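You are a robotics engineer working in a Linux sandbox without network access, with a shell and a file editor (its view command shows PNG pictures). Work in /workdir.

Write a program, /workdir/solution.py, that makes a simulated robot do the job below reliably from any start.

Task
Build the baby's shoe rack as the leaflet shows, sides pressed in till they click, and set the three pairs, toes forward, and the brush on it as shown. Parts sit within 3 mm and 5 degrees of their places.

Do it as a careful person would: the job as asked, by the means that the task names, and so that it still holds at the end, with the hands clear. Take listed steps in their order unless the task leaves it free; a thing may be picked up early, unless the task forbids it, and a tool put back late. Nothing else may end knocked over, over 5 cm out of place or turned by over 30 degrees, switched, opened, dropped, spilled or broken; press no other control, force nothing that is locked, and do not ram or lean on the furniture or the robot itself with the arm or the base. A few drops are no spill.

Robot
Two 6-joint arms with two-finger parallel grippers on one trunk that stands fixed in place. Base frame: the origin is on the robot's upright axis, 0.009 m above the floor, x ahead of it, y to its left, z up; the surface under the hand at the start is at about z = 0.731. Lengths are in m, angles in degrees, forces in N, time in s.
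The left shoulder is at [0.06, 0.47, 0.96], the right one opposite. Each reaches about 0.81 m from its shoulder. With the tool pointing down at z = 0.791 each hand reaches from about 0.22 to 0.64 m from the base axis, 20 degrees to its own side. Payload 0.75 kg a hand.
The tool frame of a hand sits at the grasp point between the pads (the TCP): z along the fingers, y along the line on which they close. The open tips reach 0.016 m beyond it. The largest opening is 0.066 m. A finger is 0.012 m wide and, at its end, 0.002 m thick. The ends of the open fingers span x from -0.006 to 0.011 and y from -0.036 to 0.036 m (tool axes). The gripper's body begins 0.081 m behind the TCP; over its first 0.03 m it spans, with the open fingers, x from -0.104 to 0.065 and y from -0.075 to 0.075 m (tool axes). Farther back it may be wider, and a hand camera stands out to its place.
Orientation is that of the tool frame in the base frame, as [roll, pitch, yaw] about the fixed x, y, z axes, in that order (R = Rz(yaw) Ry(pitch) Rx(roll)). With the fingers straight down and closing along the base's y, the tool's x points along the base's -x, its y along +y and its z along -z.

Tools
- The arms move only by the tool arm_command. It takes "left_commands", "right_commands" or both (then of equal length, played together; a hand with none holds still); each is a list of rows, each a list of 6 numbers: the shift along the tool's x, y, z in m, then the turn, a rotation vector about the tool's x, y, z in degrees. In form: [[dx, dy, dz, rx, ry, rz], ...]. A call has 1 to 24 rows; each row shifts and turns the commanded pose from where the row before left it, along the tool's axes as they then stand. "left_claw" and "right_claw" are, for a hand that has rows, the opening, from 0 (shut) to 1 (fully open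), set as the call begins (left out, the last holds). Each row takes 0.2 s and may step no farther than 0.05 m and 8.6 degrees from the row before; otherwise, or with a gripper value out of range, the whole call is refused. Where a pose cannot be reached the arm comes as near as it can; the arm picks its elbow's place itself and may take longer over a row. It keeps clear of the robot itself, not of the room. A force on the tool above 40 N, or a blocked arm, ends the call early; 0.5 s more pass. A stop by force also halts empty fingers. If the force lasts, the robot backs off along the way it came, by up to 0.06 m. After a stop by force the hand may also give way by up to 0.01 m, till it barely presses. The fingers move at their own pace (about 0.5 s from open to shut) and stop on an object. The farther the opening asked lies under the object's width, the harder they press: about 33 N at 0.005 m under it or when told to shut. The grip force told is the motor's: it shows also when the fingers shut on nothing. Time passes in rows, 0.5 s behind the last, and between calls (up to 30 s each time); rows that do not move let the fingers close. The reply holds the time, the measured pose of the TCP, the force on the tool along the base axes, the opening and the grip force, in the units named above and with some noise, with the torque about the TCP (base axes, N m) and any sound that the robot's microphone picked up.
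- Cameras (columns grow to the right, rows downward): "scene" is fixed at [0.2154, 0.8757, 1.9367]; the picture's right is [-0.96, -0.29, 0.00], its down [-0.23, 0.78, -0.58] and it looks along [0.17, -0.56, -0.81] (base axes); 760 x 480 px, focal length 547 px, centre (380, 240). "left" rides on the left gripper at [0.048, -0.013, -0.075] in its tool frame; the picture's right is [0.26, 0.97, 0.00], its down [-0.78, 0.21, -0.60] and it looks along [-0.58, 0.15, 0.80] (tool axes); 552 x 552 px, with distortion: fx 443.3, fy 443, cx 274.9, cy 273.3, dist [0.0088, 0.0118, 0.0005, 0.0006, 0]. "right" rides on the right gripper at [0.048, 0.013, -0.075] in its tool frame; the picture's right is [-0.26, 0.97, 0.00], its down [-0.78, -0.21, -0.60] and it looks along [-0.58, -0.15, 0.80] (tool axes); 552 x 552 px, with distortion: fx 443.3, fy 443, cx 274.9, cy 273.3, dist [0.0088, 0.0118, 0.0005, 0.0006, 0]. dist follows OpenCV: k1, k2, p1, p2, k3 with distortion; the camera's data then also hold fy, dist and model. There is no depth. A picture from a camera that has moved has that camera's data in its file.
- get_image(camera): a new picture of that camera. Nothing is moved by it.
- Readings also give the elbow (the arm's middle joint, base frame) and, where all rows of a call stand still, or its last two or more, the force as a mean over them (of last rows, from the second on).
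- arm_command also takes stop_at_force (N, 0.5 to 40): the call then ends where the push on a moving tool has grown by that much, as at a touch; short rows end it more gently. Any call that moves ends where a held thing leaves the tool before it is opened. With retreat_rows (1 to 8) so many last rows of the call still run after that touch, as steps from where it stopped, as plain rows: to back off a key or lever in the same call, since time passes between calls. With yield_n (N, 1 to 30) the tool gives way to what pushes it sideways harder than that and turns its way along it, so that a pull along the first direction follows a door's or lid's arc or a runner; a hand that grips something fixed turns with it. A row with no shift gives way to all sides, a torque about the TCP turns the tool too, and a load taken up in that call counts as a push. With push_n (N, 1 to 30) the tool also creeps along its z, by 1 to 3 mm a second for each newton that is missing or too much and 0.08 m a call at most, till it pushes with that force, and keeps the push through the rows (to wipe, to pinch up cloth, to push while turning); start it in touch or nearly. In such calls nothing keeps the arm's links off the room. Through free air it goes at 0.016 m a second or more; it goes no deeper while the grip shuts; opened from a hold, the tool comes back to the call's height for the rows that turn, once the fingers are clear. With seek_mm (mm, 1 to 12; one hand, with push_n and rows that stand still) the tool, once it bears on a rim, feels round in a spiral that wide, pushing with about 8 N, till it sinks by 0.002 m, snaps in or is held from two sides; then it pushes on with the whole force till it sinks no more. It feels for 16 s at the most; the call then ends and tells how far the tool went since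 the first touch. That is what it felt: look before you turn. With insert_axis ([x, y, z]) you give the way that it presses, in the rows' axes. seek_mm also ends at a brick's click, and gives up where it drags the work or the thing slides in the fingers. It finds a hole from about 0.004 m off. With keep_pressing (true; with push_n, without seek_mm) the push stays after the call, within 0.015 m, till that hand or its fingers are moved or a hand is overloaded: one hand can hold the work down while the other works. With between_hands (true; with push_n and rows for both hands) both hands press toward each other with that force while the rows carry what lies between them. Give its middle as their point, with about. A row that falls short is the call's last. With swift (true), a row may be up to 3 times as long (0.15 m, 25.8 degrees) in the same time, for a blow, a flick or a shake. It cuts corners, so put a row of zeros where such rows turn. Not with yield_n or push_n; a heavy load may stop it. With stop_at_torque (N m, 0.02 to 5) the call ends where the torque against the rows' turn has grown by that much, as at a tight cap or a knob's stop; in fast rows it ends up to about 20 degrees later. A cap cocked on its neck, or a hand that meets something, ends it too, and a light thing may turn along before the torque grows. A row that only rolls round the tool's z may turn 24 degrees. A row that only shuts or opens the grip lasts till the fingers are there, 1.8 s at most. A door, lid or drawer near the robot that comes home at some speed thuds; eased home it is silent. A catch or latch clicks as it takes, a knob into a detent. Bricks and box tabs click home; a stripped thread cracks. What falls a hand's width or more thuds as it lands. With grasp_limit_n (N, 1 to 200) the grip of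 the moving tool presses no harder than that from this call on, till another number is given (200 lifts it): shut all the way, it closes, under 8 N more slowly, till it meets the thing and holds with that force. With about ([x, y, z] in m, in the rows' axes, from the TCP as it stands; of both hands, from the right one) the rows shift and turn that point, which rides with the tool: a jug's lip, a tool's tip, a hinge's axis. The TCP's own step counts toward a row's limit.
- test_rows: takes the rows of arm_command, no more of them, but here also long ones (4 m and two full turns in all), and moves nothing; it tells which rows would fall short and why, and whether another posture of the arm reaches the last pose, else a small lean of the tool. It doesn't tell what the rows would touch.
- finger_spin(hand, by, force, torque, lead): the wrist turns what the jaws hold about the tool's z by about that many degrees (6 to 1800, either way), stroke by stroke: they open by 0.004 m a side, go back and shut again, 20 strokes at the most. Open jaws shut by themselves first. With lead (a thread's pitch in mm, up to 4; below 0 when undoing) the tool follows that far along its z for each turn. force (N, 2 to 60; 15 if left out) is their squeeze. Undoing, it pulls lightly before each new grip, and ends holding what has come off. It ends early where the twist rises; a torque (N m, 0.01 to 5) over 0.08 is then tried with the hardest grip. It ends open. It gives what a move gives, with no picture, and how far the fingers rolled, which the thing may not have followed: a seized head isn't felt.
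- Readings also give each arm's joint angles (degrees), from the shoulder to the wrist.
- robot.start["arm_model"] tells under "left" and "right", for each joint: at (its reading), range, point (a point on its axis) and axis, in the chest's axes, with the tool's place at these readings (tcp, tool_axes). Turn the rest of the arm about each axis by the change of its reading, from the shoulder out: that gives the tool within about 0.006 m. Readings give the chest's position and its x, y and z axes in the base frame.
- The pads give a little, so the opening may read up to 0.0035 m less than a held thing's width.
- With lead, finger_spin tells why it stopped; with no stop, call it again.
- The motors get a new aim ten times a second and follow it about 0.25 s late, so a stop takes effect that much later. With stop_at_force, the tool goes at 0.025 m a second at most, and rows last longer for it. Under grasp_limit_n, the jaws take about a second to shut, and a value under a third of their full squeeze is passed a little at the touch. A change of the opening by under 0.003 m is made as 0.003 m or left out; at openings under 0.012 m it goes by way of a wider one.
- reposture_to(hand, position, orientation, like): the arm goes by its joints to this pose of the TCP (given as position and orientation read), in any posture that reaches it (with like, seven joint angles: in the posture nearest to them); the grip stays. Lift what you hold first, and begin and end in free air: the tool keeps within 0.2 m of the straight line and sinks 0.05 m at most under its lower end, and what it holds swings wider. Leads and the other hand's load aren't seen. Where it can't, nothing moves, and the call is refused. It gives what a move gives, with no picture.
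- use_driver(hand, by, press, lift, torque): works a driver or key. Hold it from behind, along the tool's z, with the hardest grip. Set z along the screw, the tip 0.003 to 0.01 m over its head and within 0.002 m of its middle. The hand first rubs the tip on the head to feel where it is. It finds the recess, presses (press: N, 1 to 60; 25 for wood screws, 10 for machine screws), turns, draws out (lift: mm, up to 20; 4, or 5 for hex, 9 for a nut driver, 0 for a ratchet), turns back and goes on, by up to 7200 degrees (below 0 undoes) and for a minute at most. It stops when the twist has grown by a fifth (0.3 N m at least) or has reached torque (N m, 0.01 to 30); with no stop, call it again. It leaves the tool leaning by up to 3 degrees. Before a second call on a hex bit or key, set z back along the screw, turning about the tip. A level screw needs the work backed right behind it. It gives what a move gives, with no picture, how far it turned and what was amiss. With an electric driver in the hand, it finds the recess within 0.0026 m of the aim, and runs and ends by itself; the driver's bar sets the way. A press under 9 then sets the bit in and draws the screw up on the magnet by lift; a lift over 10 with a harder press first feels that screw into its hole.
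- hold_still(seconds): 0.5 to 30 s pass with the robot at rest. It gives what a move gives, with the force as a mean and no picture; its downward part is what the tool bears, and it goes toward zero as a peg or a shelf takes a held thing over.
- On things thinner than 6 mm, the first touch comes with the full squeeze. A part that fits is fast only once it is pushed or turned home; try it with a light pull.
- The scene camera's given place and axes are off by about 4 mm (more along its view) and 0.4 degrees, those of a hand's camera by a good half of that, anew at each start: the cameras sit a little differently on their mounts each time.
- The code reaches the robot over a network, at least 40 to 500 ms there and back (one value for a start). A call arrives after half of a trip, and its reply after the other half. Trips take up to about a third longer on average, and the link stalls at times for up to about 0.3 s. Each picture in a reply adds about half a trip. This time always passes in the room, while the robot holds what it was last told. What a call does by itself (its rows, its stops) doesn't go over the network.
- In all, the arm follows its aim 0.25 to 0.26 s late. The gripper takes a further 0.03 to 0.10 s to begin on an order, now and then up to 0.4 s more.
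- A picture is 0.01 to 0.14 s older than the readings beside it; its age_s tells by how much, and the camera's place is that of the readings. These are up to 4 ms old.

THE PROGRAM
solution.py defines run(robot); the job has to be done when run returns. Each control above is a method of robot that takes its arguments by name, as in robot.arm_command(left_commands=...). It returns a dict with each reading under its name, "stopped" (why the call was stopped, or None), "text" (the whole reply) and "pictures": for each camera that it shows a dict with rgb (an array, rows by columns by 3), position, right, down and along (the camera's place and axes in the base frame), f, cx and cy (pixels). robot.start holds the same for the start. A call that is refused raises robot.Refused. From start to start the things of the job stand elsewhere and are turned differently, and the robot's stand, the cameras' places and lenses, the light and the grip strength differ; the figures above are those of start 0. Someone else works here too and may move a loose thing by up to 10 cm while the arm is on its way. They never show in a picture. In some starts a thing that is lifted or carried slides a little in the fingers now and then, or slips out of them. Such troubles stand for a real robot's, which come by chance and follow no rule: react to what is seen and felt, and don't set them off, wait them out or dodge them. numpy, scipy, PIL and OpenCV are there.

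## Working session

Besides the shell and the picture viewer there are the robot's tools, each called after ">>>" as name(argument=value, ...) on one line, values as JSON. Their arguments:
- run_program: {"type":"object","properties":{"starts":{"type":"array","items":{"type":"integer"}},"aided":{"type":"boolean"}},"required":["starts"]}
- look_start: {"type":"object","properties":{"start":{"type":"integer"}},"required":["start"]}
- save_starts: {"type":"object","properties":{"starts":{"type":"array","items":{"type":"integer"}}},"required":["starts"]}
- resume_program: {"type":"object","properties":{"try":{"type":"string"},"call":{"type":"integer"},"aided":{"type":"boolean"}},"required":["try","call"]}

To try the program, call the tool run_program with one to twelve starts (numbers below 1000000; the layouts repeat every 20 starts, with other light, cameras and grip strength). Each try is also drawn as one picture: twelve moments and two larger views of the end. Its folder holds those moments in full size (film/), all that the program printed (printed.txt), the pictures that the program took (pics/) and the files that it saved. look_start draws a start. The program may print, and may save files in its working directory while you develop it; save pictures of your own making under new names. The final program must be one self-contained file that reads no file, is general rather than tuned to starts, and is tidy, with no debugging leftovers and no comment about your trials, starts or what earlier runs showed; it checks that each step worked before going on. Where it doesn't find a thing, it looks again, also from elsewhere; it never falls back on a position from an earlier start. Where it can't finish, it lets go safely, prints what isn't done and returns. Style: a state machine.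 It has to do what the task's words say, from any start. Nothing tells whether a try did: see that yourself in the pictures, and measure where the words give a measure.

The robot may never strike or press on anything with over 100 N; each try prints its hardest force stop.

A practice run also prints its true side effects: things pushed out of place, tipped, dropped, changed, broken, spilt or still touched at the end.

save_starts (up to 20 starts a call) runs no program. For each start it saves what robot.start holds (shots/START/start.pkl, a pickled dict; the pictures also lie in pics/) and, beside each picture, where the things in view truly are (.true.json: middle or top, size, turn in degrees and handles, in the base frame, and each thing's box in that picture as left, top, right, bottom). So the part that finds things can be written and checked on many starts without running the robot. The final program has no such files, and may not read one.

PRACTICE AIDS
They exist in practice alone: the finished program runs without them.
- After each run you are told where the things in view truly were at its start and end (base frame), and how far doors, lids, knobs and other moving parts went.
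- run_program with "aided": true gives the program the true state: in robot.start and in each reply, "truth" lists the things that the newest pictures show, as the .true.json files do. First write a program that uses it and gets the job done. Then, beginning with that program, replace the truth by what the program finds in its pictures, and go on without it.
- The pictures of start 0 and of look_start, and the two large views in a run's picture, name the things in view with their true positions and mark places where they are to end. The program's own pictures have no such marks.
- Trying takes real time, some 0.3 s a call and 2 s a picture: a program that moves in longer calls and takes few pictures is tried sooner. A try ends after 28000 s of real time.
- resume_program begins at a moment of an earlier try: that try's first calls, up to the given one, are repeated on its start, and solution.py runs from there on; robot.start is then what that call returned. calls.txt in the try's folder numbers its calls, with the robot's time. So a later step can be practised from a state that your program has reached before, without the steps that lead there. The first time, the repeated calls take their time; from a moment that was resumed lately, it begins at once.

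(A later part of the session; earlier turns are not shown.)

View /workdir/pics/m.png

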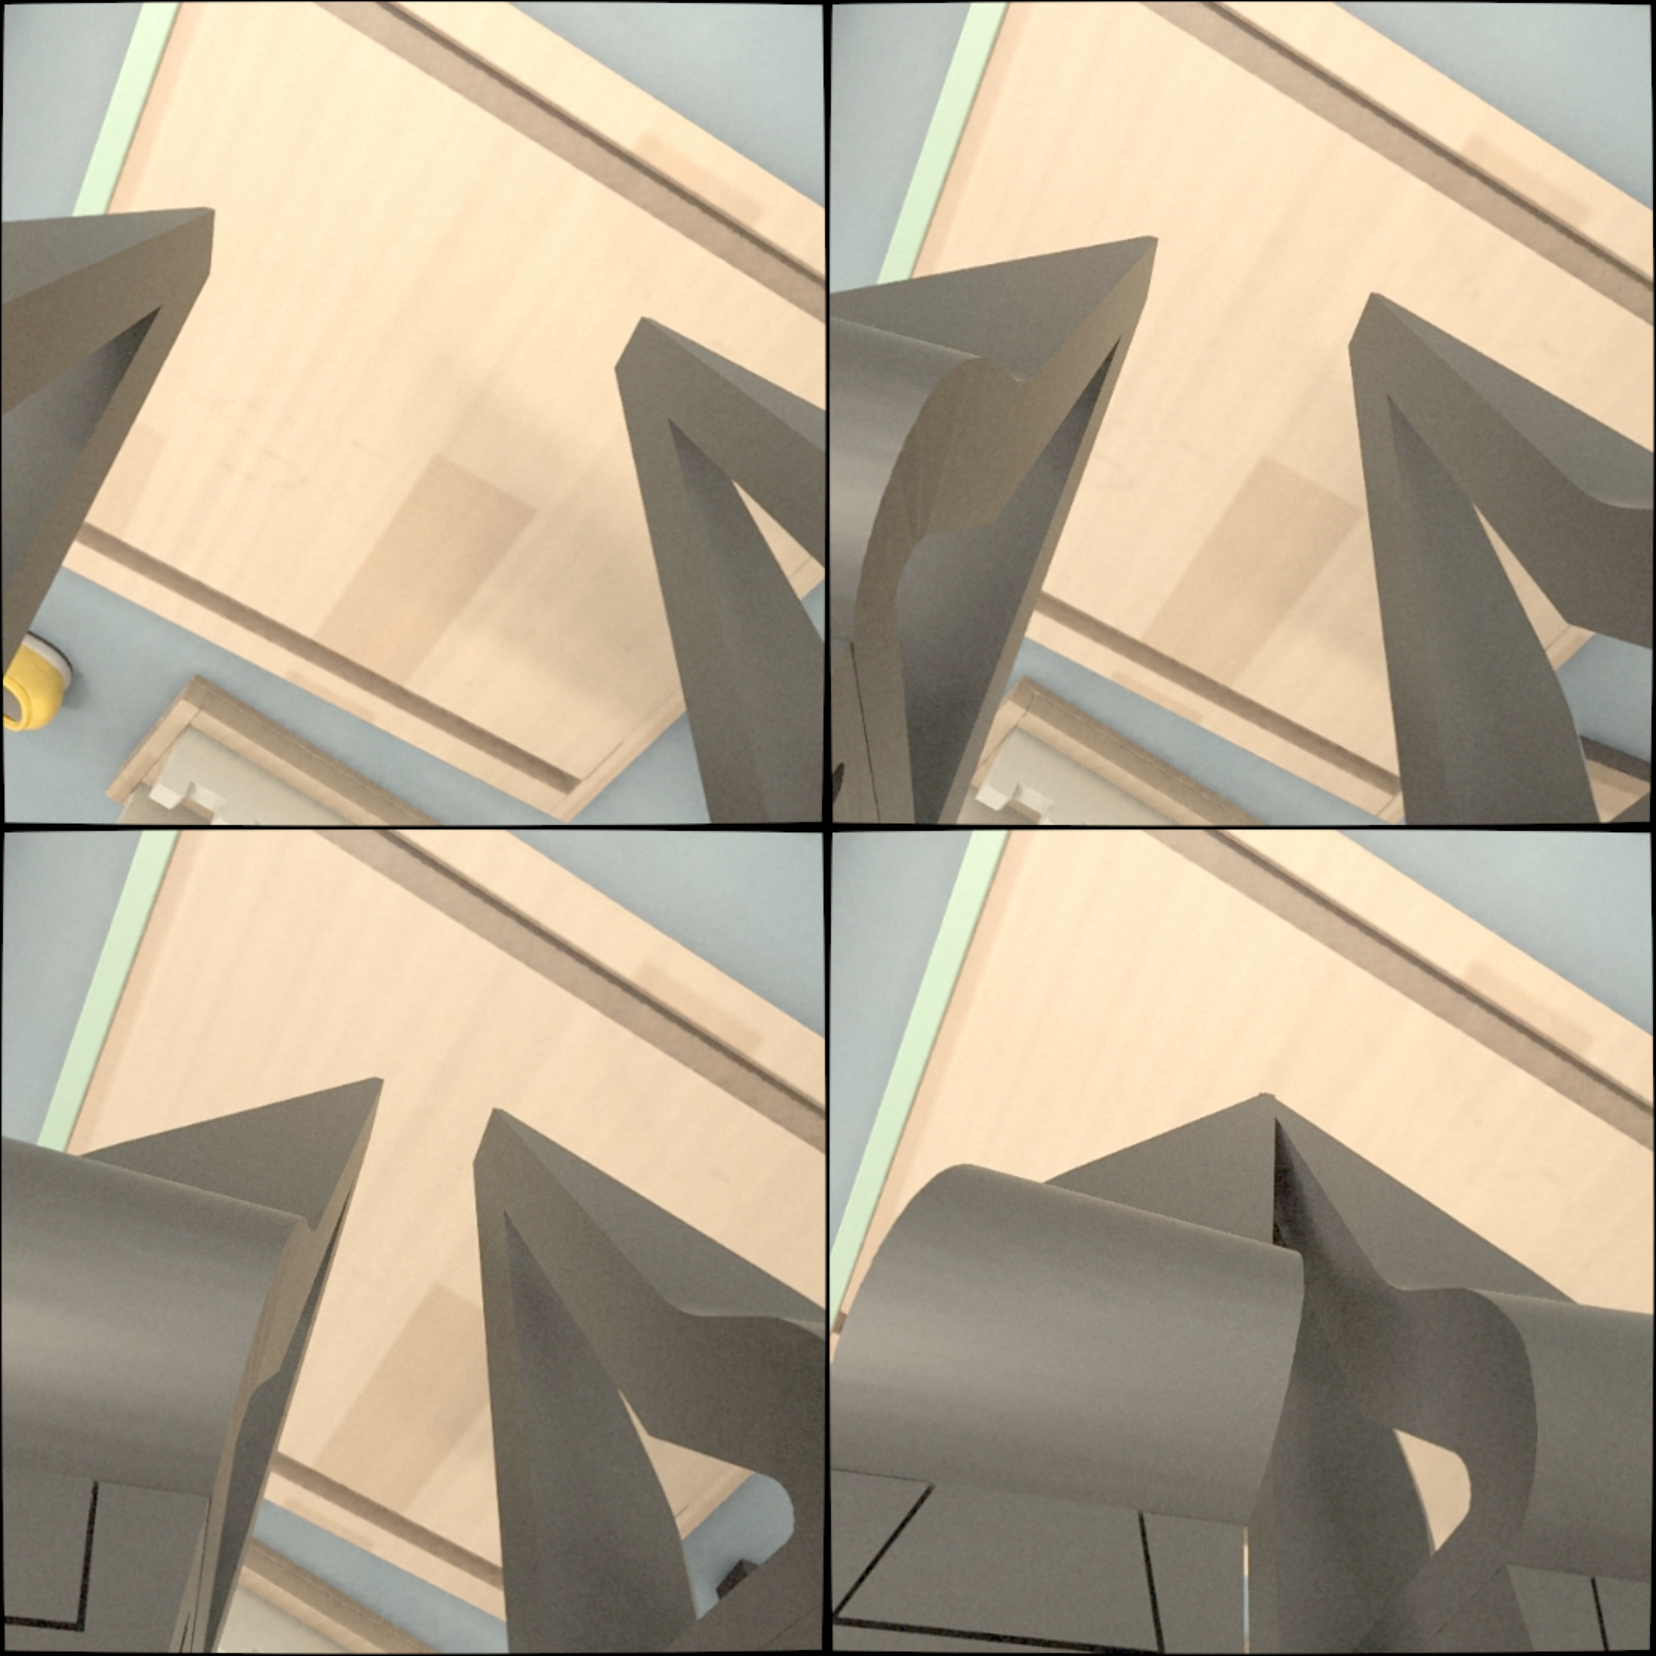

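```bash
cd /workdir; ls; ls dev runs; wc -l dev/*.py; cat dev/base0.py dev/kin0.py dev/look0.py dev/vis0.py
```

```text
dev
pics
runs
shots
solution.py
start0
dev:
above.npy
ba4.pkl
base0.py
crop.py
e1.py
e2.py
e3.py
e4.py
geo0.py
hy_006_start12_left.npy
hy_006_start12_right.npy
hy_006_start2_left.npy
hy_006_start2_right.npy
hy_006_start7_left.npy
hy_006_start7_right.npy
kin0.py
lay.py
look0.py
mont.py
poses4.pkl
rect.py
sheet.py
t1.py
t2.py
t3.py
t4.py
t5.py
t6.py
vis0.py

runs:
002_start1
003_start0
004_start0
005_start12
005_start14
005_start27
005_start7
006_start12
006_start2
006_start7
   41 dev/base0.py
    4 dev/crop.py
   19 dev/e1.py
   62 dev/e2.py
   25 dev/e3.py
   31 dev/e4.py
  127 dev/geo0.py
   23 dev/kin0.py
   22 dev/lay.py
   20 dev/look0.py
   13 dev/mont.py
   34 dev/rect.py
   12 dev/sheet.py
    3 dev/t1.py
   25 dev/t2.py
   44 dev/t3.py
   14 dev/t4.py
   23 dev/t5.py
    6 dev/t6.py
   30 dev/vis0.py
  578 total
import numpy as np, cv2, pickle, time
from scipy.spatial.transform import Rotation as Rot
def rpy(o): return Rot.from_euler('xyz',o,degrees=True).as_matrix()
LOG=[]
class A:
    def __init__(s,robot):
        s.r=robot; s.last=robot.start
        s.cmd={h:(np.array(s.last[h+'_position']),rpy(s.last[h+'_orientation'])) for h in('left','right')}
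        s.mount={}
        for h in s.cmd:
            p,R=s.cmd[h];c=robot.start['pictures'][h]
            s.mount[h]=(R.T@(c['position']-p),R.T@np.array([c['right'],c['down'],c['along']]).T)
        LOG.append(('start',{},robot.start))
    def call(s,name,**k):
        r=getattr(s.r,name)(**k); LOG.append((name,k,r))
        if 'left_position' in r: s.last=r
        return r
    def meas(s,h): return np.array(s.last[h+'_position']),rpy(s.last[h+'_orientation'])
    def move(s,h,p,R,step=0.04,ang=7,hold=0,**k):
        p0,R0=s.cmd[h];p=np.array(p,float)
        rv=Rot.from_matrix(R0.T@R).as_rotvec()
        n=max(1,int(np.ceil(max(np.linalg.norm(p-p0)/step,np.degrees(np.linalg.norm(rv))/ang))))
        rows=[]
        for i in range(n):
            Ri=R0@Rot.from_rotvec(rv*i/n).as_matrix()
            rows.append([*map(float,Ri.T@(p-p0)/n),*map(float,np.degrees(rv/n))])
        rows+=[[0.]*6]*hold
        for i in range(0,len(rows),24):
            r=s.call('arm_command',**{h+'_commands':rows[i:i+24]},**k)
        s.cmd[h]=(p,R)
        pm,Rm=s.meas(h)

        return r
    def look(s,h,cp,tg,up=(1,0,0)):
        cp=np.array(cp,float);z=np.array(tg)-cp;z/=np.linalg.norm(z)
        x=np.cross(up,z);x/=np.linalg.norm(x);y=np.cross(z,x)
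        Rc=np.array([x,y,z]).T;t,Rm=s.mount[h];R=Rc@Rm.T
        R=Rot.from_matrix(R).as_matrix()
        s.move(h,cp-R@t,R)
        return s.call('get_image',camera=h)
def down(yaw=0,pitch=0): return Rot.from_euler('z',yaw,degrees=True).as_matrix()@Rot.from_euler('y',pitch,degrees=True).as_matrix()@np.diag([-1.,1,-1])
import numpy as np
from scipy.spatial.transform import Rotation as Rot
def Rx(a): c,s=np.cos(a),np.sin(a); return np.array([[1,0,0],[0,c,-s],[0,s,c]])
def Ry(a): c,s=np.cos(a),np.sin(a); return np.array([[c,0,s],[0,1,0],[-s,0,c]])
def Rz(a): c,s=np.cos(a),np.sin(a); return np.array([[c,-s,0],[s,c,0],[0,0,1]])
SG={'left':np.array([-1,1,1,-1,1,-1.]),'right':np.ones(6)}
SH={'left':np.array([.06,.47,.96]),'right':np.array([.06,-.47,.96])}
LO=np.radians([-175,-104,2,-175,-105,-175]);HI=np.radians([175,70,178,175,126,175])
UA=np.array([0.05955,0,0.3]);FA=0.3;HL=0.1997
def joints(r,h): return np.radians(np.array(r[h+'_joint angles'])[[0,1,3,4,5,6]])*SG[h]
def fk(h,q):
    R=Rz(q[0])@Ry(q[1]);e=SH[h]+R@UA;R=R@Ry(q[2]-np.pi/2);w=e+R[:,0]*FA
    R=R@Rx(q[3])@Ry(q[4])@Rx(q[5])
    return w+R[:,0]*HL,R@Ry(np.pi/2)
def ik(h,p,R):
    w=np.array(p)-R[:,2]*HL-SH[h];q1=np.arctan2(w[1],w[0]);r=np.hypot(w[0],w[1]);d=np.linalg.norm(w);L=np.linalg.norm(UA)
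    if d>L+FA-1e-4: return None
    el=np.arctan2(w[2],r);a=np.arccos((L*L+d*d-FA*FA)/(2*L*d));b=np.arccos((FA*FA+d*d-L*L)/(2*FA*d))
    q2=np.arctan2(UA[2],UA[0])-el-a;q3=b-el+np.pi/2-q2
    M=(Rz(q1)@Ry(b-el)).T@R@Ry(-np.pi/2)
    q5=np.arccos(np.clip(M[0,0],-1,1));q4=np.arctan2(M[1,0],-M[2,0]);q6=np.arctan2(M[0,1],M[0,2])
    return np.array([q1,q2,q3,q4,q5,q6])
def margin(q): return -1 if q is None else np.degrees(min((q-LO).min(),(HI-q).min(),q[2]-np.radians(18)))
def look(a,h,cp,tg,rolls=None,zmin=0.79):
    cp=np.array(cp,float);z=np.array(tg)-cp;z/=np.linalg.norm(z)
    x0=np.cross([0.3,0.01,1],z);x0/=np.linalg.norm(x0);y0=np.cross(z,x0)
    t,Rm=a.mount[h];best=None
    for ro in (range(-180,180,10) if rolls is None else rolls):
        R=Rot.from_matrix(np.array([x0,y0,z]).T@Rz(np.radians(ro))@Rm.T).as_matrix();p=cp-R@t
        q=ik(h,p,R)
        if margin(q)<2 or p[2]<zmin or (p-0.12*R[:,2]-0.1*R[:,0])[2]<zmin+.02: continue
        c=abs(q[3])+0.5*abs(q[5])
        if best is None or c<best[0]: best=(c,p,R,q)
    if best is None: return
    _,p,R,q=best
    like=list(map(float,np.insert(np.degrees(q*SG[h]),2,0)))
    try:
        r=a.call('reposture_to',hand=h,position=list(map(float,p)),orientation=list(map(float,Rot.from_matrix(R).as_euler('xyz',degrees=True))),like=like)
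    except a.r.Refused as e:
        print('refused',e);return
    a.cmd[h]=(p,R);pm,Rm=a.meas(h)
    a.call("hold_still",seconds=0.5)
    return a.call('get_image',camera=h)
import numpy as np,cv2,pickle,sys
from kin0 import *
from base0 import rpy
from scipy.ndimage import map_coordinates,gaussian_filter1d
np.set_printoptions(suppress=True,linewidth=170,precision=4)
def T(p=(0,0,0),R=np.eye(3)):
    M=np.eye(4);M[:3,:3]=R;M[:3,3]=p;return M
def tw(x): return T(x[:3],Rot.from_rotvec(x[3:]).as_matrix())
def untw(M): return np.r_[M[:3,3],Rot.from_matrix(M[:3,:3]).as_rotvec()]
def ap(M,P): return P@M[:3,:3].T+M[:3,3]
inv=np.linalg.inv
def fmt(x): return np.r_[x[:3]*1000,np.degrees(x[3:])].round(2)
class V:
    def __init__(s,pic,name,rd):
        s.name=name;s.K=np.array([[pic['f'],0,pic['cx']],[0,pic.get('fy',pic['f']),pic['cy']],[0,0,1]])
        s.K[:2,2]-=0.5
        s.rgb=cv2.undistort(pic['rgb'],s.K,np.array(pic['dist'])) if 'dist' in pic else pic['rgb']
        s.T0=T(pic['position'],Rot.from_matrix(np.array([pic['right'],pic['down'],pic['along']]).T).as_matrix());s.T=s.T0.copy();s.rd=rd
        if name!='scene':
            s.tool=T(rd[name+'_position'],rpy(rd[name+'_orientation']));s.q=joints(rd,name);s.gap=rd[name+'_finger_gap']
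    def proj(s,P,Tc=None):
        Q=ap(inv(s.T if Tc is None else Tc),P)@s.K.T;return Q[...,:2]/np.maximum(Q[...,2:],1e-3),Q[...,2]
    def rays(s,uv): return np.c_[uv,np.ones(len(uv))]@inv(s.K).T@s.T[:3,:3].T
def views(run):
    L=pickle.load(open(f'/workdir/runs/{run}/log.pkl','rb'));out=[]
    for i,(n,k,r) in enumerate(L):
        if 't' in r: rd=r
        for c,p in r['pictures'].items():
            v=V(p,c,rd);v.i=i;v.truth=r.get('truth');out.append(v)
    return out
```

```bash
cd /workdir; cat dev/geo0.py; cat dev/e4.py; cat dev/mont.py dev/crop.py; cat shots/0/pics/000_scene.true.json | head -c 3000
```

```text
from vis0 import *
TABLE,WOOD,GREEN,WHITE,DARK,OAK,BLACK=range(7)
G0=dict(gw=5.8,gl=131,gz=6,gs=131,nw=8.7,nd=10,lo=42,hw=39,hl=139,hh=20,hs=25,hz=8,bw=6,bd=5)
def bx(x0,x1,y0,y1,z0,z1,m): return [x0,y0,z0,x1,y1,z1,m]
NOTCH=[-110,-78,-46,-14,20,52,84,116]
def models(g):
    g=type('G',(),g);M={}
    M['plinth']=[bx(-125,125,-140,-g.gs,0,16,GREEN),bx(-125,125,g.gl,140,0,16,WOOD),bx(-105+g.gw,105-g.gw,-g.gs,g.gl,0,16,WOOD),bx(-125,-105-g.gw,-g.gs,g.gl,0,16,WOOD),bx(105+g.gw,125,-g.gs,g.gl,0,16,WOOD)]+[bx(s-g.gw,s+g.gw,-g.gs,g.gl,0,15.99,DARK) for s in(-105,105)]
    e=[-130]+[y+s*g.nw for y in NOTCH for s in(-1,1)]+[130]
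    S=[bx(-5,5,-130,0,0,g.lo-g.nd,WHITE),bx(-5,5,0,130,0,95-g.nd,WHITE)]
    for a,b in zip(e[::2],e[1::2]):
        if a<0: S.append(bx(-5,5,a,min(b,0),g.lo-g.nd,g.lo,WHITE))
        if b>0: S.append(bx(-5,5,max(a,0),b,95-g.nd,95,WHITE))
    M['side']=S
    M['holder']=[bx(-g.hw,g.hw,-g.hl,g.hl,0,g.hh,OAK)]
    for n,h,m in(('slat',16,WOOD),('rail',32,GREEN)):
        M[n]=[bx(-125,125,-8,8,g.bd,h,m),bx(-105+g.bw,105-g.bw,-8,8,0,g.bd,m),bx(-125,-105-g.bw,-8,8,0,g.bd,m),bx(105+g.bw,125,-8,8,0,g.bd,m)]
    return {k:np.array(v,float)*([1e-3]*6+[1]) for k,v in M.items()}
def samples(B,step=0.003):
    out=[]
    for i,b in enumerate(B):
        for ax in range(3):
            n=max(1,int((b[3+ax]-b[ax])/step))
            for s in(0,1):
                for t in(0,1):
                    for k in range(n):
                        f=np.zeros(3);f[ax]=(k+.5)/n;f[(ax+1)%3]=s;f[(ax+2)%3]=t;out.append([i,ax,*f])
    return np.array(out)
def spts(B,S): b=B[S[:,0].astype(int)];return b[:,:3]+(b[:,3:6]-b[:,:3])*S[:,2:]
def cast(o,D,parts,M):
    t=np.full(len(D),9.);mat=np.zeros(len(D),int);nrm=np.full(len(D),-1)
    for j,(k,P) in enumerate(parts):
        B=M[k];oo=ap(inv(P),o);d=D@P[:3,:3];iv=1/np.where(abs(d)<1e-9,1e-9,d)
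        a=(B[None,:,:3]-oo)*iv[:,None];b=(B[None,:,3:6]-oo)*iv[:,None]
        n3=np.minimum(a,b);n=n3.max(2);f=np.maximum(a,b).min(2);n=np.where((n<f)&(n>0),n,9.)
        i=n.argmin(1);r=np.arange(len(D));h=n[r,i]<t
        t[h]=n[r,i][h];mat[h]=B[i,6][h];nrm[h]=(n3[r,i].argmax(1)+3*j)[h]
    return t,mat,nrm
def fingers(v):
    m=np.zeros((552,552),np.uint8)
    for P in([[0,128],[132,122],[132,185],[0,425]],[[415,195],[552,262],[552,552],[450,552],[390,243]]):
        P=np.array(P)
        if v.name=='right': P[:,0]=545-P[:,0];P[P[:,0]==545,0]=552
        cv2.fillPoly(m,[P],1)
    return cv2.dilate(m,np.ones((7,7)))>0
def visible(v,parts,M,SS):
    out=[]
    for j,(k,P) in enumerate(parts):
        S=SS[k];X=ap(P,spts(M[k],S));uv,z=v.proj(X);uv2,_=v.proj(X+1e-4*P[:3,S[:,1].astype(int)].T)
        d=uv2-uv;l=np.linalg.norm(d,axis=1);ok=(z>.02)&(uv>6).all(1)&(uv<545).all(1)&(l>0.3*1e-4*443/z)
        ok[ok]&=~v.mask[uv[ok,1].astype(int),uv[ok,0].astype(int)]
        i=np.where(ok)[0]
        if not len(i): continue
        n=np.c_[-d[i,1],d[i,0]]/l[i,None]
        ta,ma,na=cast(v.T[:3,3],v.rays(uv[i]-.02*n),parts,M);tb,mb,nb=cast(v.T[:3,3],v.rays(uv[i]+.02*n),parts,M)
        _,ma2,_=cast(v.T[:3,3],v.rays(uv[i]-3*n),parts,M);_,mb2,_=cast(v.T[:3,3],v.rays(uv[i]+3*n),parts,M)
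        g=(abs(np.minimum(ta,tb)-z[i])<3e-4)&((ma!=mb)|((na!=nb)&(ma==WHITE)))&(ma==ma2)&(mb==mb2)
        out.append((j,i[g],uv[i[g]],n[g],ma[g],mb[g]))
    return out
def search(v,uv,n,rng):
    s=np.arange(-rng-2,rng+2.1,.5);t=np.c_[n[:,1],-n[:,0]]
    pr=0
    for a in(-1.5,0,1.5):
        Q=(uv+a*t)[:,None]+s[None,:,None]*n[:,None];pr=pr+cv2.remap(v.f,Q[...,0].astype('f4'),Q[...,1].astype('f4'),cv2.INTER_LINEAR)/3
    g=np.linalg.norm(gaussian_filter1d(pr,1.6,axis=1,order=1),axis=2)[:,3:-3];s=s[3:-3]
    pk=(g[:,1:-1]>g[:,:-2])&(g[:,1:-1]>=g[:,2:]);sc=np.where(pk,np.sqrt(g[:,1:-1])*np.exp(-.5*(s[1:-1]/rng)**2),0);k=sc.argmax(1)+1;r=np.arange(len(k))
    a,b,c=g[r,k-1],g[r,k],g[r,k+1]
    return s[k]+.25*(a-c)/np.minimum(a-2*b+c,-1e-9),sc.max(1)>1.0
def prep(v):
    v.mask=fingers(v);L=cv2.cvtColor(v.rgb.astype('f4')/255,cv2.COLOR_RGB2Lab);v.lab=L;v.f=L*np.array([1,2,2],'f4')
def coarse(v,parts,M):
    L=cv2.resize(v.lab,(92,92),interpolation=cv2.INTER_AREA);fg=np.clip((L[...,2]+0)/4,-1,1)*(~cv2.resize(v.mask.astype('u1'),(92,92)).astype(bool))
    yy,xx=np.mgrid[-10:102,-10:102];best=(-1e9,);T0=v.T.copy()
    for a in np.radians([-6,-4,-2,0,2,4,6]):
        v.T=T0@T(R=Rz(a));_,m,_=cast(v.T[:3,3],v.rays(np.c_[xx.ravel(),yy.ravel()]*6+2.5),parts,M)
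        r=cv2.matchTemplate((m.reshape(112,112)>0).astype('f4')-.35,fg.astype('f4'),cv2.TM_CCORR);_,s,_,l=cv2.minMaxLoc(r)
        if s>best[0]: best=(s,v.T@tw([0,0,0,-(l[1]-10)*6/443/1.1,(l[0]-10)*6/443/1.1,0]))
    v.T=best[1]
def draw(v,parts,M,SS,sc=1):
    im=cv2.resize(v.rgb[:,:,::-1],None,fx=sc,fy=sc,interpolation=cv2.INTER_CUBIC)
    for j,i,uv,n,ma,mb in visible(v,parts,M,SS):
        for p in uv: cv2.circle(im,(int((p[0]+.5)*sc),int((p[1]+.5)*sc)),1,(0,0,255),-1)
    return im
from scipy.optimize import least_squares
def fitcam(v,parts,M,SS,rngs=(14,10,6,4,3),sig=(.02,.1)):
    Tp=v.T.copy()
    for rng in rngs:
        X=[];N=[];U=[]
        for j,i,uv,n,ma,mb in visible(v,parts,M,SS):
            if not len(i): continue
            d,ok=search(v,uv,n,rng);k,P=parts[j];X.append(ap(P,spts(M[k],SS[k][i[ok]])));N.append(n[ok]);U.append((uv+d[:,None]*n)[ok])
        X,N,U=map(np.concatenate,(X,N,U));T1=v.T.copy()
        f=lambda x:np.r_[((v.proj(X,T1@tw(x))[0]-U)*N).sum(1),untw(inv(Tp)@T1@tw(x))/np.repeat(sig,3)*rng]
        r=least_squares(f,np.zeros(6),loss='cauchy',f_scale=rng/5);v.T=T1@tw(r.x)
    return len(X),np.median(abs(r.fun))
def pnp(v,X,U):
    T1=v.T.copy();r=least_squares(lambda x:np.r_[(v.proj(X,T1@tw(x))[0]-U).ravel(),x/np.repeat((.02,.1),3)],np.zeros(6));v.T=T1@tw(r.x)
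def bundle(vs,parts,g,free,SS,rngs,sig=(.02,.1),fixed=(0,),verbose=True):
    nv=len(vs);npart=len(parts);n=6*nv+6*npart+len(free)
    for rng in rngs:
        M=models(g);Md=[models({**g,k:g[k]+1e-3}) for k in free];obs=[]
        for a,v in enumerate(vs):
            for j,i,uv,nn,ma,mb in visible(v,parts,M,SS):
                if not len(i): continue
                d,ok=search(v,uv,nn,rng);obs.append((a,j,i[ok],nn[ok],(uv+d[:,None]*nn)[ok]))
        for it in range(4):
            M=models(g);Md=[models({**g,k:g[k]+1e-3}) for k in free]
            H=np.zeros((n,n));b=np.zeros(n);res=[[] for _ in vs]
            for a,j,i,N,U in obs:
                v=vs[a];k,P=parts[j];X=spts(M[k],SS[k][i]);f=lambda Tc,P,X:((v.proj(ap(P,X),Tc)[0]-U)*N).sum(1)
                r=f(v.T,P,X);E=np.eye(6)*1e-6
                J=np.array([(f(v.T@tw(e),P,X)-r)/1e-6 for e in E]+[(f(v.T,P@tw(e),X)-r)/1e-6 for e in E]+[(f(v.T,P,spts(m[k],SS[k][i]))-r)/1e-3 for m in Md]).T
                idx=np.r_[6*a+np.arange(6),6*nv+6*j+np.arange(6),6*nv+6*npart+np.arange(len(free))].astype(int);w=1/(1+(r/(rng/5))**2)
                H[np.ix_(idx,idx)]+=J.T@(J*w[:,None]);b[idx]+=J.T@(w*r);res[a]+=list(r)
            for a,v in enumerate(vs):
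                s=slice(6*a,6*a+6);W=np.diag((rng*2/np.repeat(sig,3))**2);H[s,s]+=W;b[s]+=W@untw(inv(v.Tp)@v.T)
            for j,(k,P) in enumerate(parts):
                s=slice(6*nv+6*j,6*nv+6*j+6);H[s,s]+=np.diag([1e16]*6 if j in fixed else [1e4,1e4,1e16,1e16,1e3 if k=='side' else 1e16,1e2])
            H[np.arange(n-len(free),n),np.arange(n-len(free),n)]+=1
            x=-np.linalg.solve(H,b)
            for a,v in enumerate(vs): v.T=v.T@tw(x[6*a:6*a+6]);v.res=np.array(res[a]);v.H=H[6*a:6*a+6,6*a:6*a+6]
            for j,p in enumerate(parts): p[1]=p[1]@tw(x[6*nv+6*j:6*nv+6*j+6])
            for k,d in zip(free,x[n-len(free):]): g[k]+=d
        if verbose: print(rng,{k:round(float(g[k]),2) for k in free},[round(float(np.median(abs(v.res))),2) for v in vs])
def report(v,m):
    A=v.T0@inv(m);B=v.T@inv(m)
    print(v.i,v.name,len(v.res),'tool',fmt(untw(inv(A)@B)),'base',fmt(np.r_[B[:3,3]-A[:3,3],untw(B@inv(A))[3:]]),np.degrees(v.q))
def run(robot):
    a=A(robot);rng=np.random.default_rng(1)
    try:
        a.move('right',[0.3,-0.45,1.05],down())
        a.move('left',[0.3,0.55,1.05],down())
        a.call('get_image',camera='scene')
        tr=robot.start['truth'];c=np.array(tr[0]['centre'])
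        for h,sg in (('left',1),('right',-1)):
            n=0
            while n<26:
                t=c+[rng.uniform(-.12,.12),sg*rng.uniform(0.02,.25),0]
                if look(a,h,t+[rng.uniform(-.15,.08),rng.uniform(-.15,.15),rng.uniform(.2,.33)],t,rolls=[rng.uniform(-180,180)],zmin=c[2]+.15): n+=1
            q0=ik(h,c+[-0.08,sg*0.17,0.17],down(-sg*20));a.call('reposture_to',hand=h,position=list(map(float,fk(h,q0)[0])),orientation=list(map(float,Rot.from_matrix(fk(h,q0)[1]).as_euler('xyz',degrees=True))),like=list(map(float,np.insert(np.degrees(q0*SG[h]),2,0))));a.cmd[h]=fk(h,q0)
            LOG.append(('mark',{'hyst':h},{'pictures':{}}))
            for k,d in enumerate([0,-3,-2.5,-2,-1.5,-1,-.5,0,.5,1,1.5,2,1.5,1,.5,0,-.5,-1,-1.5,-2,-2.5,-3]):
                q=q0+np.radians(d)*np.array([1,1,-1,1,1,1]);a.move(h,*fk(h,q),hold=2);LOG[-1][1]['q']=q;a.call('get_image',camera=h)
            for d in list(np.arange(-3,0,.1))+list(np.arange(0,-3,-.1)):
                q=q0+np.radians(d)*np.array([1,1,-1,1,1,1]);a.move(h,*fk(h,q));LOG[-1][1]['q']=q
            look(a,h,c+[-0.05,sg*0.08,0.22],c,zmin=c[2]+.11)
            for o in (0.75,0.5,0.25,0.,1.):
                a.move(h,*a.cmd[h],hold=4,**{h+'_claw':o});a.call('get_image',camera=h)
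            if h=='right':
                sh=sorted([t for t in tr if t['name']=='pram shoe'],key=lambda t:np.linalg.norm(np.array(t['centre'][:2])-[0.4,-0.4]))
                for t in sh[:2]:
                    t=np.array(t['centre']);look(a,h,t+[0,0,.25],t);look(a,h,t+[0,0,.17],t)
                    for an in range(0,360,60): look(a,h,t+Rz(np.radians(an))@[.11,0,.13],t,zmin=t[2]+.055)
                    for an in range(30,360,60): look(a,h,t+Rz(np.radians(an))@[.16,0,.10],t,zmin=t[2]+.055) if an>150 else 0
                    look(a,h,t+[0,0,.25],t)
            else: look(a,h,[0.35,0.5,1.1],[0.45,0.5,0.75])
    finally:
        pickle.dump(LOG,open('log.pkl','wb'))
import sys,cv2,numpy as np
# mont.py out cols scale rot files...
out,cols,scale,rot=sys.argv[1],int(sys.argv[2]),float(sys.argv[3]),int(sys.argv[4])
ims=[]
for f in sys.argv[5:]:
    im=cv2.imread(f)
    if rot: im=im[::-1,::-1].copy()
    im=cv2.resize(im,None,fx=scale,fy=scale,interpolation=cv2.INTER_CUBIC if scale>1 else cv2.INTER_AREA)
    cv2.putText(im,f.split('/')[-1][:-4],(4,14),0,.5,(0,0,255),1);ims.append(im)
H=max(i.shape[0] for i in ims);W=max(i.shape[1] for i in ims)
ims=[np.pad(i,((0,H-i.shape[0]),(0,W-i.shape[1]),(0,0))) for i in ims]
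while len(ims)%cols: ims.append(np.zeros_like(ims[0]))
cv2.imwrite(out,np.vstack([np.hstack(ims[i:i+cols]) for i in range(0,len(ims),cols)]))
import sys,cv2,numpy as np
# crop.py out file x0 y0 x1 y1 scale
im=cv2.imread(sys.argv[2]);x0,y0,x1,y1,s=map(int,sys.argv[3:8])
cv2.imwrite(sys.argv[1],cv2.resize(im[y0:y1,x0:x1],None,fx=s,fy=s,interpolation=cv2.INTER_CUBIC))
{"time_s": 0.0, "things": [{"name": "rack plinth", "centre": [0.389, 0.115, 0.739], "size": [0.25, 0.28, 0.016], "yaw": -92.0, "tilt": 0, "foot_top_z": [0.731, 0.747], "box": [331, 215, 463, 323]}, {"name": "rack slat", "centre": [0.304, 0.421, 0.739], "size": [0.25, 0.016, 0.016], "yaw": -96.0, "tilt": 0, "foot_top_z": [0.731, 0.747], "box": [374, 334, 421, 436]}, {"name": "rack slat", "centre": [0.343, 0.398, 0.739], "size": [0.25, 0.016, 0.016], "yaw": -94.0, "tilt": 0, "foot_top_z": [0.731, 0.747], "box": [362, 321, 406, 421]}, {"name": "rack slat", "centre": [0.424, 0.385, 0.739], "size": [0.25, 0.016, 0.016], "yaw": -93.0, "tilt": 0, "foot_top_z": [0.731, 0.747], "box": [330, 308, 375, 405]}, {"name": "heel rail", "centre": [0.385, 0.395, 0.747], "size": [0.25, 0.016, 0.032], "yaw": -94.0, "tilt": 0, "foot_top_z": [0.731, 0.763], "box": [344, 313, 390, 414]}, {"name": "rack slat", "centre": [0.461, 0.385, 0.739], "size": [0.25, 0.016, 0.016], "yaw": -93.0, "tilt": 0, "foot_top_z": [0.731, 0.747], "box": [314, 304, 361, 400]}, {"name": "rack slat", "centre": [0.502, 0.401, 0.739], "size": [0.25, 0.016, 0.016], "yaw": -93.0, "tilt": 0, "foot_top_z": [0.731, 0.747], "box": [295, 305, 343, 402]}, {"name": "rack slat", "centre": [0.602, 0.113, 0.739], "size": [0.25, 0.016, 0.016], "yaw": 107.0, "tilt": 0, "foot_top_z": [0.731, 0.747], "box": [317, 208, 328, 287]}, {"name": "heel rail", "centre": [0.558, 0.384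, 0.747], "size": [0.25, 0.016, 0.032], "yaw": -96.0, "tilt": 0, "foot_top_z": [0.731, 0.763], "box": [271, 292, 327, 387]}, {"name": "pram shoe", "centre": [0.587, -0.361, 0.745], "size": [0.038, 0.105, 0.027], "yaw": 11.0, "tilt": 0, "foot_top_z": [0.731, 0.758], "box": [373, 116, 384, 141]}, {"name": "pram shoe", "centre": [0.647, -0.098, 0.745], "size": [0.038, 0.105, 0.027], "yaw": -31.0, "tilt": 0, "foot_top_z": [0.731, 0.758], "box": [317, 173, 349, 196]}, {"name": "pram shoe", "centre": [0.293, -0.204, 0.745], "size": [0.038, 0.105, 0.027], "yaw": 88.0, "tilt": 0, "foot_top_z": [0.731, 0.758], "box": [443, 177, 479, 194]}, {"name": "pram shoe", "centre": [0.386, -0.382, 0.745], "size": [0.038, 0.105, 0.027], "yaw": -161.0, "tilt": 0, "foot_top_z": [0.731, 0.758], "box": [436, 124, 448, 152]}, {"name": "pram shoe", "centre": [0.413, -0.251, 0.745], "size": [0.038, 0.105, 0.027], "yaw": -174.0, "tilt": 0, "foot_top_z": [0.731, 0.758], "box": [419, 151, 431, 180]}, {"name": "pram shoe", "centre": [0.547, -0.2, 0.745], "size": [0.038, 0.105, 0.027], "yaw": 96.0, "tilt": 0, "foot_top_z": [0.731, 0.758], "box": [359, 159, 394, 175]}, {"name": "small shoe brush", "centre": [0.501, -0.386, 0.744], "size": [0.022, 0.09, 0.026], "yaw": 141.0, "tilt": 0, "foot_top_z": [0.731, 0.757], "box": [395, 122, 418, 139]}]}
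```

View /workdir/start0/pics/000_scene.png

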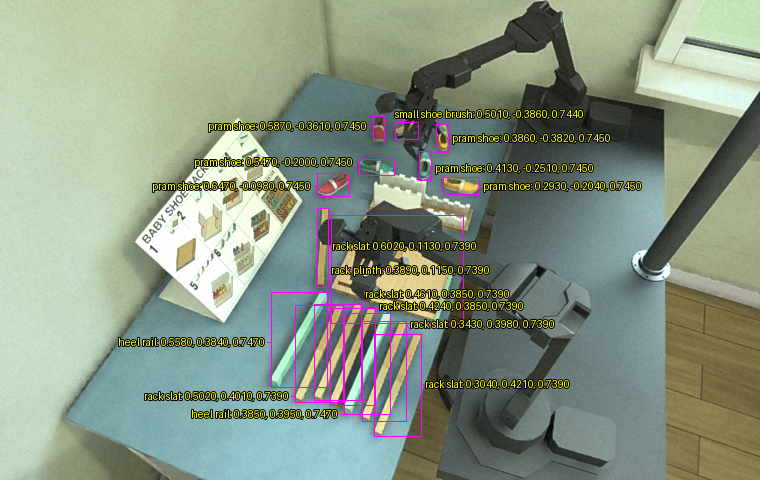

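```bash
cd /workdir; ls runs/006_start2/pics | grep png | wc -l; ls runs/006_start2/pics | grep png | head -150 | tr '\n' ' '; python3 dev/mont.py /tmp/a.png 4 0.7 0 $(ls runs/006_start2/pics/*.png | sed -n '5,16p')
```

```text
131
000_left.png 000_right.png 000_scene.png 003_scene.png 006_left.png 010_left.png 013_left.png 017_left.png 020_left.png 024_left.png 028_left.png 031_left.png 035_left.png 038_left.png 042_left.png 045_left.png 049_left.png 052_left.png 056_left.png 060_left.png 063_left.png 067_left.png 071_left.png 074_left.png 078_left.png 081_left.png 085_left.png 088_left.png 092_left.png 095_left.png 099_left.png 101_left.png 103_left.png 106_left.png 108_left.png 110_left.png 112_left.png 115_left.png 117_left.png 119_left.png 121_left.png 124_left.png 126_left.png 128_left.png 130_left.png 132_left.png 135_left.png 137_left.png 139_left.png 141_left.png 144_left.png 146_left.png 215_left.png 217_left.png 220_left.png 222_left.png 224_left.png 226_left.png 230_left.png 233_right.png 236_right.png 240_right.png 243_right.png 246_right.png 250_right.png 253_right.png 256_right.png 259_right.png 263_right.png 266_right.png 269_right.png 272_right.png 276_right.png 279_right.png 282_right.png 286_right.png 289_right.png 292_right.png 295_right.png 299_right.png 302_right.png 305_right.png 308_right.png 312_right.png 315_right.png 318_right.png 320_right.png 322_right.png 324_right.png 326_right.png 328_right.png 330_right.png 333_right.png 335_right.png 337_right.png 339_right.png 341_right.png 343_right.png 345_right.png 347_right.png 349_right.png 351_right.png 353_right.png 355_right.png 358_right.png 360_right.png 362_right.png 428_right.png 430_right.png 432_right.png 434_right.png 436_right.png 438_right.png 441_right.png 444_right.png 448_right.png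 451_right.png 454_right.png 457_right.png 460_right.png 463_right.png 466_right.png 470_right.png 473_right.png 476_right.png 479_right.png 482_right.png 485_right.png 488_right.png 491_right.png 495_right.png 
```

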